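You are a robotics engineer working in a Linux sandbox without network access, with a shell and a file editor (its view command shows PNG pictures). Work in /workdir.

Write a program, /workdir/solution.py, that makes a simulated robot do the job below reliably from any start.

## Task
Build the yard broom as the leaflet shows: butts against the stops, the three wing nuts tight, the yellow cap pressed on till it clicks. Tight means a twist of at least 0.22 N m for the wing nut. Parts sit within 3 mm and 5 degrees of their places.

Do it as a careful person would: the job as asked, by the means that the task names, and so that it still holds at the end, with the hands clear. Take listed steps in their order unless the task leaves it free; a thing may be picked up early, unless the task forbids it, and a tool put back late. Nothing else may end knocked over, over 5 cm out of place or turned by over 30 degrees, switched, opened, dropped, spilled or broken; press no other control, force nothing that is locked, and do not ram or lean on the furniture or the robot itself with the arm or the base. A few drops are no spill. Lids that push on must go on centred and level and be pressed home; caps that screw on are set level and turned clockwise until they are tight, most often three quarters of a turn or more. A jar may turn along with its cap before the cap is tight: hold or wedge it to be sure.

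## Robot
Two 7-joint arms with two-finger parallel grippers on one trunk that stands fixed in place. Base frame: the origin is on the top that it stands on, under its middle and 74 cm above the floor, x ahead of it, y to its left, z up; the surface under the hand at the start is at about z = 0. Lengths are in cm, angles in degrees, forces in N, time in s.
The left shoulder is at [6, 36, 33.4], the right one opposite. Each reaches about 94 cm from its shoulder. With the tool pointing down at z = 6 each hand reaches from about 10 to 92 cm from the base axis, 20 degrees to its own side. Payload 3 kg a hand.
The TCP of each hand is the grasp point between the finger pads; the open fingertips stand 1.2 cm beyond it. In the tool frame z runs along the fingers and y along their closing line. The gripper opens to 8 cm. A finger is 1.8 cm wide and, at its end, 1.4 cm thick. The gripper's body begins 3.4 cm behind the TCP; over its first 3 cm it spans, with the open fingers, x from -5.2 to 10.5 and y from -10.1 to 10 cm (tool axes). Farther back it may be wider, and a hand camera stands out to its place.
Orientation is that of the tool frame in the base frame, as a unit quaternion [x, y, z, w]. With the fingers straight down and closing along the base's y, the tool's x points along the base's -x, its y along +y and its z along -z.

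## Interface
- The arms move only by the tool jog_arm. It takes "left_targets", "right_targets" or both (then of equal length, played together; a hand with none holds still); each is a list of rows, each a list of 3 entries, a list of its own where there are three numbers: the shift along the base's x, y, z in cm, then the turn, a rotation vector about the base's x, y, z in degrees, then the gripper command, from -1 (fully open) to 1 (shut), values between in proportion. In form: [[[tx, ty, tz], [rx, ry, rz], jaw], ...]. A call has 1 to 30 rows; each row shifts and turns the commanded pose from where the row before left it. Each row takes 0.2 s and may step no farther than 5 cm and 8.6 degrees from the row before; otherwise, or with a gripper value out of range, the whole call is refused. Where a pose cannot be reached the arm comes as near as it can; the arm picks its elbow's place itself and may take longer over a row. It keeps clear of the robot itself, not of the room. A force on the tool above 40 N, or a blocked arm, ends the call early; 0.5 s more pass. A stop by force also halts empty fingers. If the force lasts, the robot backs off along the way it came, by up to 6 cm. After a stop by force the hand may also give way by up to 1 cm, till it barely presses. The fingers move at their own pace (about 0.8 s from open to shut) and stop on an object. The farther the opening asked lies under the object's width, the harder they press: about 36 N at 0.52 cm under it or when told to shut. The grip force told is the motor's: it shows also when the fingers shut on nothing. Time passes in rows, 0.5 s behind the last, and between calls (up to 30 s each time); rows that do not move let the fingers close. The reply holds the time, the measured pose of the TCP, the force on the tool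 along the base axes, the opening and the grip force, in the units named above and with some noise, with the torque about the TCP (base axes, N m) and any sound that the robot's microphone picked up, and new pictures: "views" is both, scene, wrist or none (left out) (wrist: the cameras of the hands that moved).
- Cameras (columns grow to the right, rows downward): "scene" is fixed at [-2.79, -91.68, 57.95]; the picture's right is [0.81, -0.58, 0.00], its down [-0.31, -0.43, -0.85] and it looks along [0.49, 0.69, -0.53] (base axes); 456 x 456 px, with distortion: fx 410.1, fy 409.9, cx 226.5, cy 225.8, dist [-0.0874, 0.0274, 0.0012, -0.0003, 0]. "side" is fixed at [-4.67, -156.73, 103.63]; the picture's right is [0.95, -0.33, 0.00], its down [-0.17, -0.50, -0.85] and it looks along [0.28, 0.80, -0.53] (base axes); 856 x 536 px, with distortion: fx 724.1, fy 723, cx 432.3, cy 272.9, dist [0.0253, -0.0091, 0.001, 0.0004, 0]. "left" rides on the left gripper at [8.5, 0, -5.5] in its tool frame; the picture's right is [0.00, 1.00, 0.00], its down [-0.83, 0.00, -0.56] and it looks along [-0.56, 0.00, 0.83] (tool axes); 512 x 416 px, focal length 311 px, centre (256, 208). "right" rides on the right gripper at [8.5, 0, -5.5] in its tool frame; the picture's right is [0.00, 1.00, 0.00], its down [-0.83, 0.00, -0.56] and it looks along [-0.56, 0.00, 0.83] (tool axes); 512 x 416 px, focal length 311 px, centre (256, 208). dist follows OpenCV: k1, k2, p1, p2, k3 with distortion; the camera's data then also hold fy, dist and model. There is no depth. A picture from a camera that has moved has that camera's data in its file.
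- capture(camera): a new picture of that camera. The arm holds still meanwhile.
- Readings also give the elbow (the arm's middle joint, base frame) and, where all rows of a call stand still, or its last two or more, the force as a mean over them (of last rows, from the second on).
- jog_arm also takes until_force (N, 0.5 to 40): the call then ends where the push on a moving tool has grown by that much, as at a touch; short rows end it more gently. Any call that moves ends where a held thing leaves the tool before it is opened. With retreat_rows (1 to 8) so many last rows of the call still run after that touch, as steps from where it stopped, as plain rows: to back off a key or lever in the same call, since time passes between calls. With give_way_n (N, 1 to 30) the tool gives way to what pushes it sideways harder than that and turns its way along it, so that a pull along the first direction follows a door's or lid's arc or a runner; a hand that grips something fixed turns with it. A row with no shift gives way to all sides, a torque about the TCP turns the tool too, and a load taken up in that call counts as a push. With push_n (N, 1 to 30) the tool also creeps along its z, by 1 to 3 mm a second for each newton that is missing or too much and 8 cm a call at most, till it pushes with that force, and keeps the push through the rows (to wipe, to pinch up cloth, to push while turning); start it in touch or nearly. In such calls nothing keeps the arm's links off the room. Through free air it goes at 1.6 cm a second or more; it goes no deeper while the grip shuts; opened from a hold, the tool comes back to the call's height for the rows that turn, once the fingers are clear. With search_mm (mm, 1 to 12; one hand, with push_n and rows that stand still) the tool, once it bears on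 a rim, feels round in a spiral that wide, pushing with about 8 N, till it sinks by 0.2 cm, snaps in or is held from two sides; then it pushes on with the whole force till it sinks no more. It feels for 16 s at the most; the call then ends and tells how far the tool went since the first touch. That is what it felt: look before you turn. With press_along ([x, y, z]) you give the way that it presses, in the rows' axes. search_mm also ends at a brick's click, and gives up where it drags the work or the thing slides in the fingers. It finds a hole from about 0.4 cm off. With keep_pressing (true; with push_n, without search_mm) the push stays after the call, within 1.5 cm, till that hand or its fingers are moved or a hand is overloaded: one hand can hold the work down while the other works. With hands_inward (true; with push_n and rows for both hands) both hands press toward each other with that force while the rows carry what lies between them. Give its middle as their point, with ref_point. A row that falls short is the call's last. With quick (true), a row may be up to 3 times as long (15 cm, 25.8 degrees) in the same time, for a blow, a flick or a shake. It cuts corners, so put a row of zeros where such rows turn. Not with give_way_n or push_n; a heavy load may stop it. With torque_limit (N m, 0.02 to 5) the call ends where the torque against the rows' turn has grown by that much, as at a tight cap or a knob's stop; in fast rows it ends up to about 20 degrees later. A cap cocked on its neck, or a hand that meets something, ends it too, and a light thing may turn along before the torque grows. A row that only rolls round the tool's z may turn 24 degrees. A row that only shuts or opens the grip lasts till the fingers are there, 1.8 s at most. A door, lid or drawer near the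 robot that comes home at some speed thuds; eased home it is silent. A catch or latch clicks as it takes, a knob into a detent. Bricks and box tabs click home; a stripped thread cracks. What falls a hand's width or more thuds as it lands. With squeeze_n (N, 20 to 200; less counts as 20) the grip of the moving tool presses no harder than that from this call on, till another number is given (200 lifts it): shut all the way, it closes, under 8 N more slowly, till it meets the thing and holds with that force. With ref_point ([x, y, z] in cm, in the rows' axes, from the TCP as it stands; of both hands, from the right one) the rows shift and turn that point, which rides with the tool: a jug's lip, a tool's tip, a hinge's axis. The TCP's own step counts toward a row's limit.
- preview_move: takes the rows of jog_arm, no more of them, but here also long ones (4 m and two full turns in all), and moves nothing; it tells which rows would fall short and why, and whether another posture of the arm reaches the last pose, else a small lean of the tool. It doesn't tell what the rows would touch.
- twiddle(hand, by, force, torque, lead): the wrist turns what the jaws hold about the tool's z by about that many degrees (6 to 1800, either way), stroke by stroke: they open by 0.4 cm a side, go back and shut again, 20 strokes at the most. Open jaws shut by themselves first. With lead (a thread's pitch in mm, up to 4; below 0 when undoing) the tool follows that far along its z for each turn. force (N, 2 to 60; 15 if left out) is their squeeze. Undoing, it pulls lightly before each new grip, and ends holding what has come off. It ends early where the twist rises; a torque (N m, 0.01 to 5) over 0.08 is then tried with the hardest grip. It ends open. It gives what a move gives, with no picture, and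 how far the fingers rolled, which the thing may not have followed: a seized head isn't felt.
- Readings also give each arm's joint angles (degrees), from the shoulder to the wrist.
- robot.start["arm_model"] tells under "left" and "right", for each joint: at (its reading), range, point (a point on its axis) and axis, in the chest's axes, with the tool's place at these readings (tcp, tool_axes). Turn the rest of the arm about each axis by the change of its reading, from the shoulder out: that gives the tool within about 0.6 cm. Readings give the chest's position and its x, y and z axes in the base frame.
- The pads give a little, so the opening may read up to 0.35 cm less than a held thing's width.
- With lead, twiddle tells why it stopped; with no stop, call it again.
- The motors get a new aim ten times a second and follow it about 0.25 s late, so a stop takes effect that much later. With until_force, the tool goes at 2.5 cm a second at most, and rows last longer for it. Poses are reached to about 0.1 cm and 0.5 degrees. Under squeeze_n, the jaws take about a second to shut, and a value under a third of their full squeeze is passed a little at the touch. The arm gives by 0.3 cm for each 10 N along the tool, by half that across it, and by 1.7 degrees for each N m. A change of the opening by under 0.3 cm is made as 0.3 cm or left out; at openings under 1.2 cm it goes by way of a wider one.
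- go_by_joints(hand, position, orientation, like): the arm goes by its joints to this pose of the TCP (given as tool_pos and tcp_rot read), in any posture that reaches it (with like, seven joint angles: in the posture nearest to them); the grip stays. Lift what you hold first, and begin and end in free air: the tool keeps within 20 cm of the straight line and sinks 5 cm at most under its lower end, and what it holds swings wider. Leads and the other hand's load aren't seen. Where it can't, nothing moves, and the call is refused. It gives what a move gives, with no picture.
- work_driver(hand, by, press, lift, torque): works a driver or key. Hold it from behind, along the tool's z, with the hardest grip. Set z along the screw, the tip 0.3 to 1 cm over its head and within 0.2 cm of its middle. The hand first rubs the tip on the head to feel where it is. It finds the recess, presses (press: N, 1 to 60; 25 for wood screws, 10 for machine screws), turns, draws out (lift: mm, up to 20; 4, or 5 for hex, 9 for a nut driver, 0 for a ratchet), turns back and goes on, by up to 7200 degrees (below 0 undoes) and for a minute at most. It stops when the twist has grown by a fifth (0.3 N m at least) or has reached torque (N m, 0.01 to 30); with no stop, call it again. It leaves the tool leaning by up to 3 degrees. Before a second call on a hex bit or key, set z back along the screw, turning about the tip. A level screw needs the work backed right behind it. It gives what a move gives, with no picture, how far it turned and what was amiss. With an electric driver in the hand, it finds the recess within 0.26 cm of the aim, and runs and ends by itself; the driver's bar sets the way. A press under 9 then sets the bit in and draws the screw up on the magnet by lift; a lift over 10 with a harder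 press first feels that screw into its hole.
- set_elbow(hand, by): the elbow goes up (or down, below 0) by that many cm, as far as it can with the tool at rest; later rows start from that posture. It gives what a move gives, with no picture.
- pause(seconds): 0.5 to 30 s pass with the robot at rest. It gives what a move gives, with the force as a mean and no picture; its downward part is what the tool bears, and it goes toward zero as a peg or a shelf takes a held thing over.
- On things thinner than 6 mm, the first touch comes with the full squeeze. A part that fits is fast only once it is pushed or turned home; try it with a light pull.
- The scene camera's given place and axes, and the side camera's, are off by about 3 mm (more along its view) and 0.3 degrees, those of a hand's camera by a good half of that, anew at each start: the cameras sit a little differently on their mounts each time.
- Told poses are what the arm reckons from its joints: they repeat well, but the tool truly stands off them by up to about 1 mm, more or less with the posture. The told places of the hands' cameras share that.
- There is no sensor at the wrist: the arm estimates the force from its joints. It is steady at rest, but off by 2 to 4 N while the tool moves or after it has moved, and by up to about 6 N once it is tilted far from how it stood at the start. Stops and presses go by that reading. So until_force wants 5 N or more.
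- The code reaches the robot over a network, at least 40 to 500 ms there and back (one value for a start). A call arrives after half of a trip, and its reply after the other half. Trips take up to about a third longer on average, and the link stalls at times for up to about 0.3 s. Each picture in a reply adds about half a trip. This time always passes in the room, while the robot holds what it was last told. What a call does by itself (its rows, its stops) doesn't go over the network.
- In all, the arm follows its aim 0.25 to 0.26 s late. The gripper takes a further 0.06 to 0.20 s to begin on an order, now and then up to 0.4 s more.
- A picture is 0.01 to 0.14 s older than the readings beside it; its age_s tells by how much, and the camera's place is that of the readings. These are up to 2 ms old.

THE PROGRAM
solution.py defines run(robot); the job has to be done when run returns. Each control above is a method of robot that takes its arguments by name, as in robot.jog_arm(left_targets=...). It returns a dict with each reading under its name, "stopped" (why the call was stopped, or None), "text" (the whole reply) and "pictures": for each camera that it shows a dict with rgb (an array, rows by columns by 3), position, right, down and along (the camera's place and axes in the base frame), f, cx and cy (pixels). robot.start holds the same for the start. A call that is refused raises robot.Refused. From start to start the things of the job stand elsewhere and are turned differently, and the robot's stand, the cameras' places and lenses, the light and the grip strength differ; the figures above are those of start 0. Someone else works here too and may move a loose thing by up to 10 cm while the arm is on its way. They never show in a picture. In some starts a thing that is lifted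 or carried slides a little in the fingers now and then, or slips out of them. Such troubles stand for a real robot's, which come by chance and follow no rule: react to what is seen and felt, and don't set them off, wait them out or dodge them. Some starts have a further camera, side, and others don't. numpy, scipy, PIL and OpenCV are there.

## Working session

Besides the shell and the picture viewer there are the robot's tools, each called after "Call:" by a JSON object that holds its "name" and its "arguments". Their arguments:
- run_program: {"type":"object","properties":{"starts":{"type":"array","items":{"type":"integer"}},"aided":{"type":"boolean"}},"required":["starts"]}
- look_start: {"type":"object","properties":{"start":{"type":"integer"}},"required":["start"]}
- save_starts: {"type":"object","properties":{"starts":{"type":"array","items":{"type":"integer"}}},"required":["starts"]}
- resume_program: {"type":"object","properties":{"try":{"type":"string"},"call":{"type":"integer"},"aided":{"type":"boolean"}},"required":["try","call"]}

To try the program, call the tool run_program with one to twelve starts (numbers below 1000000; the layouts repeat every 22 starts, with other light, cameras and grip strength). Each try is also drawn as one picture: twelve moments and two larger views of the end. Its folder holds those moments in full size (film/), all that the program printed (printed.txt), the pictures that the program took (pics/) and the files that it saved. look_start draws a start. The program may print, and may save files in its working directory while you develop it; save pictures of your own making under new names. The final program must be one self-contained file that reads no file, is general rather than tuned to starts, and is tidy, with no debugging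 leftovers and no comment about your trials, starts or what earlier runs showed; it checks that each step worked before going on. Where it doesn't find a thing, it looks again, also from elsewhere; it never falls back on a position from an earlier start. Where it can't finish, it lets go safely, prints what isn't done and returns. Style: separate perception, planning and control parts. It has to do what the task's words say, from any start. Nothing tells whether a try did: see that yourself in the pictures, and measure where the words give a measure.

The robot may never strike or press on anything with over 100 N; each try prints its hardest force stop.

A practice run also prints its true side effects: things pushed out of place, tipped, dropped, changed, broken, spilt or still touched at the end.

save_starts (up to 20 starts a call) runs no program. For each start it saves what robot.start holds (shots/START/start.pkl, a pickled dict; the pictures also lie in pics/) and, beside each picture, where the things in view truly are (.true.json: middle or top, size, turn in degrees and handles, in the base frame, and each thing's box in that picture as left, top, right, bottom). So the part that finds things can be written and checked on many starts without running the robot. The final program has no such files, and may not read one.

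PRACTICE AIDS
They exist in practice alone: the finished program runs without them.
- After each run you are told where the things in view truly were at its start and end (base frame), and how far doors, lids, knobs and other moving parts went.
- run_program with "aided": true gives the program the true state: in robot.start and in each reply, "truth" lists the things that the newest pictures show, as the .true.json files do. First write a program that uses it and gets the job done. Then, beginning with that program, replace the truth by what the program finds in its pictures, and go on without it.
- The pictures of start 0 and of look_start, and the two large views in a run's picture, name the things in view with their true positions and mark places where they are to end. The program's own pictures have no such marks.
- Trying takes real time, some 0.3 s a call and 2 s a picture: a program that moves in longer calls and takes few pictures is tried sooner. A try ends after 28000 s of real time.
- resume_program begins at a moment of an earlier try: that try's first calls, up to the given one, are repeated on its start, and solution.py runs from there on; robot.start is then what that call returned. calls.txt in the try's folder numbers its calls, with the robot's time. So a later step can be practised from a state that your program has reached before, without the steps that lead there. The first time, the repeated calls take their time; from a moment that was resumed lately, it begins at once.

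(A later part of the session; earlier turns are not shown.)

```bash
cd /workdir; cat src/p60*.py
```

```text
class Handler:
    """Finds, takes, carries and sets down things with both hands, and checks each of these."""

    def __init__(self, robot):
        start = robot.start
        arms = [Arm(side, start["arm_model"][side], start["chest position"]) for side in ("left", "right")]
        self.robot, self.hands, self.shop = robot, [Hand(robot, arm) for arm in arms], Workshop(arms)
        self.together = False

    def hand(self, arm):
        return self.hands[self.shop.arms.index(arm)]

    def other(self, hand):
        return self.hands[1 - self.hands.index(hand)]

    def travel(self, hand, goal, then=()):
        """Bring a hand to a stance by a clear route, from which it can also go on through those of then."""
        load = moved(hand.held, balls(hand.load.kind.solids)) if hand.load else None
        other = self.other(hand)
        routes = self.shop.routes(hand.arm, hand.stance, goal, hand.opening, load, self.shop.obstacles(hand.load),
                                  other.arm.barrier(other.stance))
        for route in itertools.islice(routes, 8):
            if hand.reaches([*route, *then]):
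                hand.follow(route, 3.5 if hand.load else 4.8)
                return
        self.shop.refused.append((hand.arm, [goal, *then][-1]))
        raise NoWay(f"the {hand.side} hand has no clear way")

    def park(self, hand):
        if np.linalg.norm(hand.tool.p - hand.arm.parking[:3]) > 2.0:
            self.travel(hand, hand.arm.parking)

    def bring(self, hand, goal, then=()):
        """Travel, with the other hand out of the way unless the two work together."""
        if not self.together:
            self.park(self.other(hand))
        self.travel(hand, goal, then)

    def bring_to_any(self, hand, goals):
        for goal in goals:
            with contextlib.suppress(NoWay):
                return self.bring(hand, goal)
        raise NoWay(f"the {hand.side} hand has no clear way")

    def survey(self, tour):
        """Pictures of the table from high up, as near these places as the arms get, with the cameras calibrated."""
        pictures = {hand: [] for hand in self.hands}
        for side, x, y, pitch, roll in tour:
            hand = self.hands[side]
            with contextlib.suppress(Trouble):
                hand.follow([np.array([x, y, 36, 0, pitch, roll], float)], 4.8)
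            if pitch < -20:
                pictures[hand].append(hand.picture())
        for hand in self.hands:
            calibrate(hand.camera, pictures[hand], hand.width)
        return [View(picture, hand.camera, hand.width) for hand in self.hands for picture in pictures[hand]]

    def look_down(self, point, height, hand=None):
        """A view from as nearly over a point, and at this height, as can be had: by this hand, or else by either."""
        for z, shift in itertools.product(sorted({height, 22, 28}, key=lambda z: abs(z - height)), (0, -5, 5, -9)):
            eye = np.array([point[0] + shift, point[1], z])
            for each in [hand] if hand else sorted(self.hands, key=lambda h: abs(np.linalg.norm(eye - h.arm.shoulder) - 48)):
                each.opening = 8.0
                with contextlib.suppress(NoWay):
                    self.bring_to_any(each, self.shop.viewpoints(each.arm, eye, each.stance)[:3])
                    return each.look()
        raise NoWay("no hand can look there")

    def sightings(self, kind, views, examined, near=None):
        """The poses at which these views show things of a kind that are not yet accounted for.

        Washers and nuts show only as specks from afar, so each new speck gets a close look, the nearest first.
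        """
        shop = self.shop
        if kind not in SMALL_PARTS:
            yield from (pose for pose in kind.find(views) if shop.is_new(kind, pose))
            return
        spots = find_specks(views, shop.vacant) + find_blots(views, shop.one(COVER).pose)
        for spot in spots if near is None else sorted(spots, key=lambda spot: np.linalg.norm(spot - near)):
            if shop.is_new(kind, Pose(spot)) and all(np.linalg.norm((spot - other)[:2]) > 2.0 for other in examined):
                examined.append(spot)
                with contextlib.suppress(NoWay):
                    view = self.look_down(spot, 17)
                    fits = [kind.find(spot, floor, [view]) for floor in shop.floors(spot)]
                    log('speck', spot, [(fp(fit.pose), round(fit.share, 2)) for fit in fits])
                    yield from (pose for pose in good(fits, 0.6 if kind is WASHER else 0.5)[:1] if shop.is_new(kind, pose))

    def search(self, kind, near):
        """Look for a thing: over a place, round about that, and then all over the table."""
        about = [near + 12 * level(yaw) for yaw in (90, 270, 0, 180)]
        far = sorted(self.shop.lookouts(), key=lambda spot: np.linalg.norm(spot - near[:2]))
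        views, examined = [], []
        for point, height in [(near, 24)] * (kind in SMALL_PARTS) + [(point, 36) for point in [near, *about, *far]]:
            with contextlib.suppress(NoWay):
                views.append(self.look_down(point, height))
                for pose in self.sightings(kind, views[-3:], examined, near):
                    log('found', kind.name, fp(pose))
                    return pose
        raise Trouble(f"a {kind.name} is not to be found")

    def gauge(self, thing):
        """Measure, from two sides, the height and the tilt of a thing that lies on top of others."""
        aside = 6 * (thing.pose.R[:, 0] + thing.pose.R[:, 1])
        with contextlib.suppress(NoWay):
            views = [self.look_down(thing.middle + side * aside, 28) for side in (1, -1)]
            fit = fit_fallen(thing.kind.shape, thing.pose, views, middle_of(thing.kind))
            log('gauged', fp(thing.pose), '->', fp(fit.pose), round(fit.share, 2))
            if fit.share > 0.35:
                thing.pose = fit.pose

    def find_again(self, thing):
        """Find a thing that is lost. It may lie on top of others, or have fallen into a seat."""
        shop, kind = self.shop, thing.kind
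        thing.pose, thing.seat, thing.lost = kind.rest(thing.pose), None, True
        pose = self.search(kind, thing.middle)
        if kind is GRIP and pose.R[:, 0] @ thing.pose.R[:, 0] < 0 and not is_upright(pose, 0):
            pose = half_turned(pose, GRIP_LENGTH)
        thing.pose = pose
        if (kind not in (*SMALL_PARTS, CAP) and not is_upright(pose, 0)
                and (lowest(thing.body) > 0.3 or not is_level(pose) or shop.obstacles(thing).near(thing.body, -0.2))):
            self.gauge(thing)
        thing.seat, thing.lost = shop.seat_at(kind, thing.pose), False
        if thing.seat:
            thing.pose = shop.site @ thing.seat
        else:
            thing.home, thing.half_turns = False, 0

    def refit(self, thing, view):
        """Correct a thing's pose from a close view; tell whether it is still there."""
        fit = fit_again(thing.kind, thing.pose, self.shop.floor(thing.middle), view)
        log('refit', thing.kind.name, fp(thing.pose), '->', fp(fit.pose), round(fit.share, 2), round(fit.ends, 2))
        there = fit.share > 0.45 and (thing.kind is not HANDLE or thing.seat or fit.ends > 0.2)
        if there:
            thing.pose = fit.pose
        return there

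    def top_view(self, hand, thing):
        """A view of a thing from where the hand is or, if that is too slanting to measure by, from above."""
        if unit((hand.tool @ CAMERA_MOUNT).p - thing.middle)[2] < 0.6 and not is_upright(thing.pose, 0):
            with contextlib.suppress(NoWay):
                return self.look_down(thing.middle, 17, hand)
        return hand.look()

    def confirm(self, thing, view):
        if not self.refit(thing, view):
            thing.lost = True
            raise Trouble(f"the {thing.kind.name} is not where it was")

    def reach_for(self, hand, thing, grasp):
        """Look at a thing from close by, and bring the fingers down to their place on it."""
        hand.opening, before = grasp.opening, thing.pose
        goal = hand.arm.stance(thing.pose @ grasp.tool)
        self.bring(hand, backed(goal, HOVER, grasp.peek), [backed(goal, HOVER), goal])
        if grasp.opening:
            self.confirm(thing, self.top_view(hand, thing) if abs(goal[4]) > 15 else hand.look())
        if thing.pose.R[:, 2] @ before.R[:, 2] < 0.97 or not thing.seat and not self.shop.allows(
                hand.arm, thing.pose @ grasp.tool, grasp.opening, self.shop.obstacles(thing)):
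            raise Trouble(f"the {thing.kind.name} does not lie as it did")
        hand.opening, goal = grasp.opening, hand.arm.stance(thing.pose @ grasp.tool)
        along = stance_axes(goal)[:, 2]
        if abs(goal[4] - hand.stance[4]) > 5 or abs(goal[3] - hand.stance[3]) > 10:
            self.travel(hand, backed(goal, HOVER), [goal])
        hand.move(backed(goal, HOVER), backed(goal, LIFT))
        hand.settle(backed(goal, LIFT), 0.06 if thing.kind in SMALL_PARTS else 0.12)
        depth = hand.tool.p[2] - goal[2] + grasp.touch * (0.4 if grasp.opening else 1.0)
        if hand.feel(along * depth / -along[2], 8.0, 0.5) and hand.tool.p[2] > goal[2] + (0.3 if grasp.opening else 1.0):
            self.fail_at(hand, thing, f"the fingers met something over the {thing.kind.name}")

    def fail_at(self, hand, thing, message):
        """Give up this way of getting at a thing, and have the thing looked for anew."""
        self.shop.refused.append((hand.arm, hand.stance))
        thing.lost = not thing.seat
        raise Trouble(message)

    def seize(self, hand, thing, grasp):
        self.reach_for(hand, thing, grasp)
        hand.shut()
        log('width', hand.width, 'expected', grasp.width)
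        if not hand.grips(grasp.width):
            self.fail_at(hand, thing, f"the fingers missed the {thing.kind.name}")

    def take(self, way):
        thing, hand, grasp = way.thing, self.hand(way.arm), way.grasp
        self.seize(hand, thing, grasp)
        hand.grasp, hand.source = grasp, thing.pose
        off = (hand.tool.inv() @ thing.pose @ grasp.tool).p
        hand.hold(thing, grasp.tool.inv().shifted(off * (1, 0, 1)))
        hand.seen = hand.held
        if thing.kind is BUNDLE and grasp.peek:
            hand.seen = self.see_load(hand)
        hand.withdraw()
        return hand

    def see_load(self, hand):
        """How the load sits in the fingers, by the hand's camera."""
        kind = hand.load.kind
        slack = (0.5, 0.05, 0.15, {HANDLE.name: 8, COVER.name: 2}.get(kind.name, 0.3), 1.0 if kind is BUNDLE else 3.0, 0.5)
        view = hand.look()
        fit = max((fit_pose(kind.shape, hand.load.pose.shifted(shift * hand.tool.R[:, 0]), [view], slack,
                            (9, 6, 4, 3, 2, 1.5), hand.tool) for shift in (0, 0.25, -0.25, 0.5, -0.5, 0.8, -0.8)),
                  key=lambda fit: fit.share - 0.25 * np.linalg.norm((hand.tool @ hand.seen).p - fit.pose.p))
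        held = hand.tool.inv() @ fit.pose
        change = held @ hand.held.inv()
        log('in hand', kind.name, change.p, turn_vector(change.R), round(fit.share, 2), round(fit.ends, 2))
        if fit.share < 0.3 or not hand.grips(hand.grasp.width):
            raise Trouble(f"the {kind.name} is not in the fingers as it was taken")
        return held

    def check_load(self, hand):
        """Allow for what the load has slid in the fingers; tell by how much it has turned.

        Small parts are measured better before they are taken, so there only a clear slip counts.
        """
        seen = self.see_load(hand)
        change = seen @ hand.seen.inv()
        turned = np.linalg.norm(turn_vector(change.R))
        if hand.load.kind not in SMALL_PARTS or np.linalg.norm(seen.p - hand.seen.p) > 0.18 or turned > 4.0:
            hand.seen = seen
            hand.hold(hand.load, change @ hand.held)
        return turned

    def set_down(self, hand, target, resting):
        """Let the load go at a target, and see whether it has come to rest as foreseen."""
        thing, goal = hand.load, hand.arm.stance(target @ hand.grasp.tool)
        self.bring(hand, backed(raised(goal, LIFT), HOVER - LIFT), [goal])
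        hand.move(raised(goal, LIFT), raised(goal, 1.5), step=2.5)
        hand.sink(goal[2])
        hand.open(hand.grasp.opening)
        thing.pose = resting
        hand.move(backed(hand.stance, LIFT), backed(hand.stance, HOVER), step=2.5)
        if not self.refit(thing, self.top_view(hand, thing)):
            self.find_again(thing)

    def drag(self, way):
        """Pull a thing along under the shut fingers, and see where it has got to."""
        thing, hand, shift = way.thing, self.hand(way.arm), way.target.p - way.thing.pose.p
        self.reach_for(hand, thing, way.grasp)
        self.shop.refused.append((hand.arm, hand.stance))
        thing.pose, thing.lost = way.target, True
        hand.jog([hand.row(shift / 15)] * 15, push_n=6)
        hand.withdraw()
        self.find_again(thing)

    def transfer(self, way):
        if way.grasp.opening:
            self.set_down(self.take(way), way.target, way.thing.kind.rest(way.target))
        else:
            self.drag(way)

    def free_hands(self):
        """Put back what the hands hold, unless it is in its seat, and draw them off."""
        self.together = False
        for hand in self.hands:
            hand.jog([hand.row()])
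            if hand.load and (hand.load.seat or not hand.grips(hand.grasp.width)):
                hand.load.lost, hand.load = not hand.load.seat, None
            if not hand.load and hand.opening < hand.width + 0.3:
                hand.open(min(hand.width + 1.2, 8.0))
            if hand.tool.p[2] < 12:
                hand.withdraw()
        for hand in self.hands:
            if hand.load:
                self.set_down(hand, hand.source, hand.source)

    def find_broom(self):
        """Look for the broom's head round where it was."""
        head = self.shop.head()
        view = self.look_down(head.middle, 36)
        poses = [head.pose @ Pose.flat(0, 0, 0, yaw) for yaw in range(-21, 22, 3)]
        head.pose, = search_pose(head.kind.shape, poses, [view], level_shifts(10.5, 0.3), 2.5)
        self.sight_broom(view)

    def sight_broom(self, view):
        head = self.shop.head()
        self.confirm(head, view)
        self.shop.set_site(rests_level(0)(head.pose))

    def recover(self):
        """Free the hands and find what was lost. Parts that are fast in the broom are found with it."""
        self.free_hands()
        fast = [t for t in self.shop.parts if t.lost and t.seat and t.kind not in (BUNDLE, *SMALL_PARTS)]
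        if fast and self.shop.fitted(BUNDLE):
            self.find_broom()
            for thing in fast:
                thing.lost = False
        for thing in self.shop.parts:
            if thing.lost:
                self.find_again(thing)

    def stand_down(self):
        """Leave nothing in the hands, and take them out of the way. What cannot be put back is lowered where it is."""
        with contextlib.suppress(Trouble, self.robot.Refused):
            self.free_hands()
        for hand in self.hands:
            with contextlib.suppress(Trouble, self.robot.Refused):
                if hand.load:
                    hand.sink(hand.tool.p[2] - lowest(hand.load.body))
                    hand.open(hand.grasp.opening)
                    hand.withdraw()
                if hand.arm.parking is not None:
                    self.park(hand)
```

```bash
cd /workdir; cat src/p70*.py
```

```text
# ======================================================================================
# The job
# ======================================================================================

# Half turns that bring a started nut near its washer, and the twists (N m) of the rounds of tightening.
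RUN_DOWN, TWISTS = 9, (0.45, 0.6, 0.6, 0.6)
# The pushes that are tried in turn on a part that is not yet home.
PRESSES = (22, 30, 37)


class Job(Handler):
    """The steps of the leaflet."""

    def __init__(self, robot):
        super().__init__(robot)
        self.butts_home = self.tight = False

    def take_stock(self):
        """Find the fixtures and all the parts."""
        shop, views = self.shop, []
        left, right = (hand.tool.p[1] for hand in self.hands)
        for shift in (0, -5, 4):
            views += self.survey(survey_tour(left, right, shift))
            trays, leaflets, bundles = find_trays(views), find_leaflets(views), find_bundles(views)
            if trays and leaflets and len(bundles) > 4:
                break
        else:
            raise Trouble("the work place is not to be recognised")
        shop.furnish(trays[0], leaflets[0], find_wall(views, trays[0].p[1] + 35),
                     np.median([pose(BUNDLE_LENGTH * EX)[1] for pose in bundles]))
        shop.parts += [Thing(WASHER, trays[0] @ Pose(rest)) for rest in WASHERS_ON_TRAY]
        for kind, count, _ in sorted(STEPS, key=lambda step: step[0] is NUT):
            for pose in itertools.islice(self.sightings(kind, views, []), count - len(shop.all(kind))):
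                shop.parts.append(Thing(kind, pose))
            while len(shop.all(kind)) < count:
                shop.parts.append(Thing(kind, self.search(kind, trays[0].p)))
        for t in shop.parts + shop.fixtures: log('stock', t.kind.name, fp(t.pose))
        dump_shop(shop)
        shop.choose_site()

    def place_shell(self, way):
        self.transfer(way)
        shell = way.thing
        off = self.shop.site.inv() @ shell.pose
        if np.linalg.norm(off.p) > 1.0 or abs(off.yaw) > 3.0:
            raise Trouble("the shell is not where the broom is to be built")
        shell.seat = way.seat
        self.shop.set_site(shell.pose)

    def butt_gaps(self, hand=None):
        """How far each bundle in the shell is from its stop. One that two looks miss in its groove counts as lost."""
        astray, gaps = self.shop.fitted(BUNDLE), {}
        for x, height in ((-2.5, 22), (-5, 19)):
            view = self.look_down(self.shop.site(x * EX), height, hand)
            self.sight_broom(view)
            gaps.update({bundle: butt_gap(bundle.pose, view) for bundle in astray})
            log('SEATS', [None if o is None else round(float(o), 2) for o in gaps.values()])
            astray = [bundle for bundle in astray if gaps[bundle] is None]
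            if not astray:
                return list(gaps.values())
        for bundle in astray:
            bundle.lost = True
        raise Trouble("a bundle does not lie in its groove")

    def lay_bundle(self, way):
        """Drop a bundle into its groove, a little short of the stop; the fingers stay above its neighbours."""
        hand = self.take(way)
        release = way.target @ Pose((0.5, 0, 0.95), turn(-3 * EY))
        self.bring(hand, raised(hand.placing(release), 5))
        self.check_load(hand)
        hand.move(raised(hand.placing(release), 1.5))
        hand.settle(raised(hand.placing(release), 1.5))
        hand.sink(hand.placing(release)[2], step=0.5)
        self.leave(hand, way, hand.width + 0.9)
        self.butts_home = False
        self.butt_gaps(hand)

    def leave(self, hand, way, opening):
        """Let a thing go in its seat."""
        hand.open(opening)
        way.thing.seat, way.thing.pose = way.seat, self.shop.site @ way.seat
        hand.withdraw()

    def close_gaps(self):
        """Slide the shell under the bundles till all the butts are against the stops."""
        shop, shell, hand = self.shop, self.shop.one(SHELL), None
        for _ in range(3):
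            gap = max(self.butt_gaps(hand))
            if gap < 0.15:
                self.butts_home = True
                return
            picks = shop.picks(shell, shell.pose, without=[thing for thing in shop.parts if thing.seat])
            if not picks:
                break
            arm, grasp = min(picks, key=lambda pick: pick[1].cost)
            hand = self.hand(arm)
            self.seize(hand, shell, grasp)
            start = hand.tool.p
            hand.feel(-(gap + 0.3) * shell.pose.R[:, 0], 15, 0.2)
            hand.open(grasp.opening)
            shop.set_site(shell.pose.shifted((hand.tool.p - start) * (1, 1, 0)))
            hand.withdraw()
        raise Trouble("the butts do not come up to the stops")

    def thread(self, way):
        """Put the bar, the handle or the cover on its studs."""
        shop, thing, seat, hand = self.shop, way.thing, way.seat, self.hand(way.arm)
        studs = {BAR.name: STUDS[:2], HANDLE.name: STUDS[2:], COVER.name: STUDS}[thing.kind.name]
        rise = STUD_TOP - lowest(moved(seat, balls(thing.kind.solids)))
        holes = seat.inv()(studs + (STUD_TOP - rise) * EZ)
        hand.opening = 8.0
        self.bring(hand, raised(way.arm.stance(way.target @ way.grasp.tool), rise + 4))
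        self.sight_broom(hand.look())
        self.take(way)

        def over(height):
            return hand.placing((shop.site @ seat).shifted(height * EZ))

        self.bring(hand, over(rise + 2.0))
        self.check_load(hand)
        for _ in range(4):
            hand.move(over(rise + 0.5))
            self.check_load(hand)
            hand.settle(over(rise + 0.35), 0.045, hand.held(holes))
            if not hand.sink(over(rise - 1.0)[2], step=0.15) and self.check_load(hand) < 1.5:
                break
            hand.move(raised(hand.stance, 2.0))
        else:
            raise Trouble(f"the {thing.kind.name} does not go on its studs")
        hand.sink(over(0)[2], step=0.2)
        log('seated', (shop.site.inv() @ thing.pose).p)
        self.leave(hand, way, hand.width + 1.0)
        if not self.refit(thing, hand.look()) or not lies_at(thing.kind, thing.pose, shop.site @ seat):
            thing.seat, thing.lost = None, True
            raise Trouble(f"the {thing.kind.name} does not sit on its studs")
        log('off', fp((shop.site @ seat).inv() @ thing.pose))
        thing.pose = shop.site @ seat

    def sight_stud(self, hand, seat, yaw):
        """Where a stud stands, as this hand sees it from straight above, and that view. Its washer marks it best."""
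        shop = self.shop
        self.bring_to_any(hand, [backed(np.r_[shop.site(seat.p)[:2], STUD_TOP, yaw + spin, 0, 0], 6.0, -6.3)
                                 for spin in (0, -45, 45, -90, -135, -180)])
        view = hand.look()
        self.sight_broom(view)
        ringed = all(np.linalg.norm(free.p - seat.p) > 1.0 for free in shop.free_seats(WASHER))
        point = shop.site(seat.p) if ringed else np.r_[shop.site(seat.p)[:2], STUD_TOP]
        fit = fit_from_above(ring_shape if ringed else stud_shape, point, view)
        log('stud', fit.pose.p - point, round(fit.share, 2), round(fit.ends, 2))
        return (fit.pose.p if fit.share > 0.55 else point)[:2], view

    def start_on_stud(self, way, yaw):
        """Take a washer or a nut, and slip it over the end of its stud."""
        hand, underside = self.take(way), way.thing.kind.solids[0].low[2]
        for attempt in range(4):
            spot, _ = self.sight_stud(hand, way.seat, yaw)

            def over(height):
                axes = turn(wrap(yaw - hand.stance[3]) * EZ) @ rests_level(0)(hand.load.pose).R
                return hand.placing(Pose((*spot, STUD_TOP - underside + height), axes))

            hand.move(raised(over(1.0), 2.0), over(1.0))
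            self.check_load(hand)
            hand.settle(over(0.3), 0.04, [hand.held.p])
            hand.sink(over(-0.9)[2], 7.0, 0.1)
            if hand.tool.p[2] > over(-0.5)[2]:
                hand.jog([hand.row()] * 2, push_n=5, **({"search_mm": 3} if attempt else {}))
            log('depth', hand.tool.p[2] - over(0)[2])
            if hand.tool.p[2] < over(-0.5)[2]:
                return hand
            hand.move(raised(hand.stance, 1.5))
        raise Trouble(f"the {way.thing.kind.name} does not go on its stud")

    def fit_washer(self, way):
        hand, washer = self.start_on_stud(way, way.arm.stance(way.target @ way.grasp.tool)[3]), way.thing
        self.leave(hand, way, way.grasp.opening)
        fit = fit_from_above(ring_shape, washer.pose.p, hand.look())
        log('ring', fit.pose.p - washer.pose.p, fit.share)
        if fit.share < 0.45 or np.linalg.norm(fit.pose.p - washer.pose.p) > 0.6:
            washer.lost = True
            raise Trouble("the washer does not lie on its stud")

    def grip_nut(self, hand, nut, stance):
        """Shut the fingers on the boss of a nut that is on its stud."""
        hand.move(stance)
        hand.settle(stance, 0.08)
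        hand.shut()
        if not hand.grips(2 * BOSS_RADIUS):
            nut.lost = hand.width < 2 * BOSS_RADIUS
            raise Trouble("the fingers missed the wing nut on its stud")

    def come_to_nut(self, hand, nut):
        """Look how a nut stands on its stud, and take it with room for a stroke; tell the stance for that."""
        middle, hand.opening = hand.arm.mid_yaw(nut.pose.p), WING_CLEARANCE
        spot, view = self.sight_stud(hand, nut.seat, middle + 45)
        yaw = middle + 60 + wrap(wing_yaw((*spot, nut.seat.p[2]), view) - middle - 60, 180)
        stance = np.r_[spot, nut.seat.p[2] + NUT_GRIP, yaw, 0, 0]
        self.travel(hand, raised(stance, LIFT + 1), [stance])
        self.grip_nut(hand, nut, stance)
        return stance

    def swing_back(self, hand, nut, stance):
        """Let the nut go, and take it again half a turn back."""
        hand.opening, hand.load = WING_CLEARANCE, None
        hand.jog([hand.row()] + [hand.row(spin=22.5 * EZ)] * 8)
        self.grip_nut(hand, nut, np.r_[stance[:3], hand.stance[3], 0, 0])

    def fit_nut(self, way):
        hand, nut = self.start_on_stud(way, way.arm.mid_yaw(way.target.p) + 90), way.thing
        nut.seat = way.seat
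        log('nut starts at', nut.pose.p[2])
        self.run_down(hand, nut, np.r_[nut.pose.p[:2], nut.seat.p[2] + NUT_GRIP])

    def resume_nut(self, nut):
        hand = self.hand((self.shop.turners(nut.seat) or self.shop.team()[1:])[0])
        self.run_down(hand, nut, self.come_to_nut(hand, nut))

    def run_down(self, hand, nut, stance):
        """Run the nut in the fingers down till just over its washer. Tight before the others are down, it would tip the cover."""
        while not nut.home:
            resists = hand.stroke(15, **({"torque_limit": 0.35} if nut.half_turns else {"push_n": 5}))
            nut.home, nut.half_turns = resists and nut.half_turns > 0 or nut.half_turns >= RUN_DOWN, nut.half_turns + 1
            if not nut.home:
                self.swing_back(hand, nut, stance)
        hand.open(WING_CLEARANCE)
        nut.pose = self.shop.site @ nut.seat
        hand.withdraw()

    def steady(self, kind):
        """Take hold of the broom by its handle or its cover; tell the hand and its grasp."""
        arm, grasp = self.shop.steadying(kind)
        self.seize(self.hand(arm), self.shop.one(kind), grasp)
        if kind is COVER:
            self.shop.set_site(rests_level(0)(self.shop.one(COVER).pose))
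        self.together = True
        return self.hand(arm), grasp

    def turn_tight(self, hand, nut, twist):
        """Turn a nut till it resists with this twist; tell how far the hand turned for that."""
        stance = self.come_to_nut(hand, nut)
        for strokes in range(2 * RUN_DOWN):
            if hand.stroke(7, torque_limit=twist):
                break
            self.swing_back(hand, nut, stance)
        else:
            raise Trouble("a wing nut does not grow tight")
        log('tight after', strokes, stance[3] - hand.stance[3], hand.moment, hand.width, fp(self.shop.site))
        turned = stance[3] - hand.stance[3] + 180 * strokes
        hand.open(WING_CLEARANCE)
        hand.withdraw()
        return turned

    def tighten(self):
        """Go round the nuts till none gives. The other hand sets the handle straight and stays either side of it, lest the broom turn.

        The fingers slip round a tight nut by some 35 degrees, till they meet its wings.
        """
        shop = self.shop
        fork, grasp = self.steady(HANDLE)
        askew = (shop.site @ HANDLE.seats[0] @ grasp.tool).inv()(fork.tool.p)[1]
        log('askew', askew)
        if abs(askew) > 0.25:
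            fork.feel(-askew * fork.tool.R[:, 1], 8.0, 0.15)
        fork.open(fork.width + 0.4)
        nuts = sorted(shop.fitted(NUT), key=lambda nut: -nut.seat.p[0])
        for twist in TWISTS:
            turned = max([self.turn_tight(self.other(fork), nut, twist) for nut in nuts])
            if twist > TWISTS[0] and turned < 70:
                self.tight = True
                return self.free_hands()
        raise Trouble("the wing nuts do not stay tight")

    def sight_spigot(self, view):
        handle = self.shop.one(HANDLE)
        fit = fit_spigot(handle.pose, view)
        log('spigot', fp(handle.pose @ Pose(HANDLE_LENGTH * EX)), '->', fp(fit.pose @ Pose(HANDLE_LENGTH * EX)), round(fit.share, 2), round(fit.ends, 2), 'in head', fp(self.shop.site.inv() @ fit.pose))
        if fit.share > 0.5:
            self.shop.correct(handle, fit.pose)
        return fit.share > 0.5

    def before_spigot(self, hand, distance, height=0.0):
        """The stance that holds the load in line with the handle, its mouth this far from the handle's end."""
        handle = self.shop.one(HANDLE).pose
        axes = tool_pose((0, 0, 0), handle.yaw).R @ hand.held.R
        axes = swing(axes[:, 0], handle.R[:, 0]) @ axes
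        return hand.placing(Pose(handle((HANDLE_LENGTH + distance) * EX) + height * EZ, axes))

    def line_up(self, hand):
        """Bring the mouth of the load just before the handle's end, after seeing both in one picture."""
        for distance, height in ((1.2, 3.5), (2.2, 4.5), (1.2, 5.5)):
            hand.move(self.before_spigot(hand, distance, height))
            if self.sight_spigot(hand.look()):
                break
        self.check_load(hand)
        hand.settle(self.before_spigot(hand, 0.6, 0.6), 0.06, [hand.held.p])
        hand.sink(self.before_spigot(hand, 0.6)[2])

    def push_on(self, way):
        """Push the grip or the cap onto the handle while the other hand holds the head."""
        thing, handle = way.thing, self.shop.one(HANDLE)
        hand = self.take(way)
        self.bring(hand, self.before_spigot(hand, 1.2, 4.0))
        self.together = True
        self.steady(COVER)

        def depth():
            return HANDLE_LENGTH - handle.pose.inv()(thing.pose.p)[0]

        for _ in range(4):
            self.line_up(hand)
            inward, hand.clicked = -handle.pose.R[:, 0], False
            if hand.feel(1.5 * inward, 8.0, 0.1):
                log('blocked', depth(), hand.reply['text'][-300:]); hand.look()
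            if depth() < 0.5:
                hand.jog([hand.row()] * 2, push_n=12, search_mm=3, press_along=inward.tolist())
                log('searched', depth(), hand.reply['text'][-400:]); hand.look()
            if depth() > 0.5:
                break
            hand.move(hand.stance + np.r_[-2.0 * inward, 0, 0, 0])
        else:
            raise Trouble(f"the {thing.kind.name} does not go on the handle")
        thing.seat = way.seat
        length = HANDLE_LENGTH - along_handle(thing.kind)
        for force, beyond in ((10, 0.0), (25, 1.2)) if thing.kind is GRIP else ((12, 0.3),):
            hand.feel((length + beyond - depth()) * inward, force, 0.45 if force < 12 else 0.15)
            log('pushed', force, length - depth(), hand.force, hand.reply.get('heard'))
        hand.open(way.grasp.opening)
        hand.withdraw()
        self.press_home(hand, thing)

    def way_to_go(self, hand, thing):
        """How far the grip or the cap is from home. The cap hides the handle's end, so it is measured against the grip."""
        handle, grip = self.shop.one(HANDLE), self.shop.one(GRIP)
        view = self.look_down(handle.pose(30 * EX), 20, hand)
        if thing is grip:
            self.sight_spigot(view)
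        elif self.refit(grip, view):
            handle.pose = handle.pose.shifted(grip.pose(GRIP_LENGTH * EX) - handle.pose((HANDLE_STEP + GRIP_LENGTH) * EX))
        seat = handle.pose @ Pose(along_handle(thing.kind) * EX)
        fit = fit_on_handle(thing.kind.shape, seat, view)
        log('on handle', thing.kind.name, fp(seat.inv() @ fit.pose), round(fit.share, 2), round(fit.ends, 2))
        if fit.share < 0.4 or np.linalg.norm(seat.inv()(fit.pose.p)[1:]) > 0.7:
            thing.seat, thing.lost = None, True
            raise Trouble(f"the {thing.kind.name} is not on the handle")
        self.shop.correct(thing, fit.pose)
        return seat.inv()(fit.pose.p)[0]

    def press_home(self, hand, thing):
        """Press the grip till it is seen to be home, the cap till it clicks; ever harder, the other hand holding the head."""
        if not self.together:
            self.steady(COVER)
        for force in (*PRESSES, None):
            left = self.way_to_go(hand, thing)
            thing.home = left < 0.25 if thing.kind is GRIP else hand.clicked
            if thing.home:
                return self.free_hands()
            if force:
                (self.press_grip if thing.kind is GRIP else self.press_cap)(hand, thing, left, force)
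        raise Trouble(f"the {thing.kind.name} does not go home")

    def press_grip(self, hand, grip, left, force):
        self.seize(hand, grip, grip_grasps(grip.pose)[0])
        hand.feel(-(left + 1.0) * grip.pose.R[:, 0], force, 0.45)
        hand.open(hand.width + 1.5)
        hand.withdraw()

    def press_cap(self, hand, cap, left, force):
        """The cap would slide in the fingers, so the shut fingers push on its loop."""
        hand.opening, inward = 0.0, -cap.pose.R[:, 0] * (1, 1, 0)
        start = hand.arm.stance(tool_pose((*cap.pose((CAP_LENGTH + 1.5) * EX)[:2], FINGERTIP + 0.6), cap.pose.yaw))
        self.travel(hand, raised(start, LIFT + 1), [start])
        hand.settle(raised(start, LIFT), 0.1)
        if hand.sink(start[2], 8.0, 0.5):
            raise Trouble("the fingers met something behind the cap")
        hand.push((left + 2.0) * inward, force, 0.1)
        log('pressed', force, hand.tool.p - start[:3], hand.force, hand.reply.get('heard')); hand.look()
        hand.move(start)
        hand.withdraw()

    def advance(self):
        """Do the next thing that the job calls for."""
        shop = self.shop
        if not shop.site:
            return self.take_stock()
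        if not shop.loose(BUNDLE) and not self.butts_home:
            return self.close_gaps()
        for thing in self.started():
            return self.resume_nut(thing) if thing.kind is NUT else self.press_home(self.hand(shop.team()[0]), thing)
        if not shop.loose(NUT) and not self.tight:
            return self.tighten()
        way = shop.next_move()
        log('NEXT', way.thing.kind.name, way.arm.side, 'IN' if way.seat else 'aside' if way.grasp.opening else 'DRAG', way.arm.stance(way.thing.pose @ way.grasp.tool), way.arm.stance(way.target @ way.grasp.tool), fp(way.target))
        fit = {SHELL.name: self.place_shell, BUNDLE.name: self.lay_bundle, WASHER.name: self.fit_washer,
               NUT.name: self.fit_nut, GRIP.name: self.push_on, CAP.name: self.push_on}.get(way.thing.kind.name, self.thread)
        return fit(way) if way.seat else self.transfer(way)

    def recover(self):
        """Whatever went wrong may have jolted the bundles, so they are checked anew while the shell can still be moved."""
        super().recover()
        self.butts_home &= bool(self.shop.fitted(HANDLE))

    def started(self):
        """The parts that are on the broom but have yet to be brought home."""
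        return [thing for kind in (NUT, GRIP, CAP) for thing in self.shop.fitted(kind) if not thing.home]

    def progress(self):
        return sum(bool(thing.seat) + thing.home for thing in self.shop.parts) + bool(self.shop.site) + self.butts_home + self.tight

    def undone(self):
        """What remains to be done, in words."""
        counts = [(count - len(self.shop.fitted(kind)), kind.name) for kind, count, _ in STEPS]
        return ([f"{count} {name} to fit" for count, name in counts if count]
                + [f"a {thing.kind.name} to bring home" for thing in self.started()]
                + ["butts to bring to the stops"] * (not self.butts_home) + ["wing nuts to tighten"] * (not self.tight))

    def work(self, until=lambda: False):
        """Go on till the job is done, setting things right after each trouble. Give up where nothing comes of that."""
        best, steps, troubles, troubled = 0, 0, 0, False
        while self.undone() and not until():
            try:
                if troubled:
                    self.recover()
                troubled = False
                self.advance()
            except (Trouble, self.robot.Refused) as trouble:
                log('TROUBLE', trouble); traceback.print_exc(file=_log)
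                troubled, troubles = True, troubles + 1
                if troubles >= MOST_TROUBLES:
                    raise Trouble(str(trouble))
            steps += 1
            if self.progress() > best:
                best, steps, troubles = self.progress(), 0, 0
                self.shop.refused.clear()
                checkpoint(self)
            elif steps > MOST_MOVES / 2:
                raise Trouble("moving things about leads nowhere")


def run(robot):
    job = Job(robot)
    try:
        job.work()
    except Trouble as trouble:
        print(f"Stopped: {trouble}.")
    job.stand_down()
    print(f"Not done: {', '.join(job.undone())}." if job.undone() else "The broom is built.")
```

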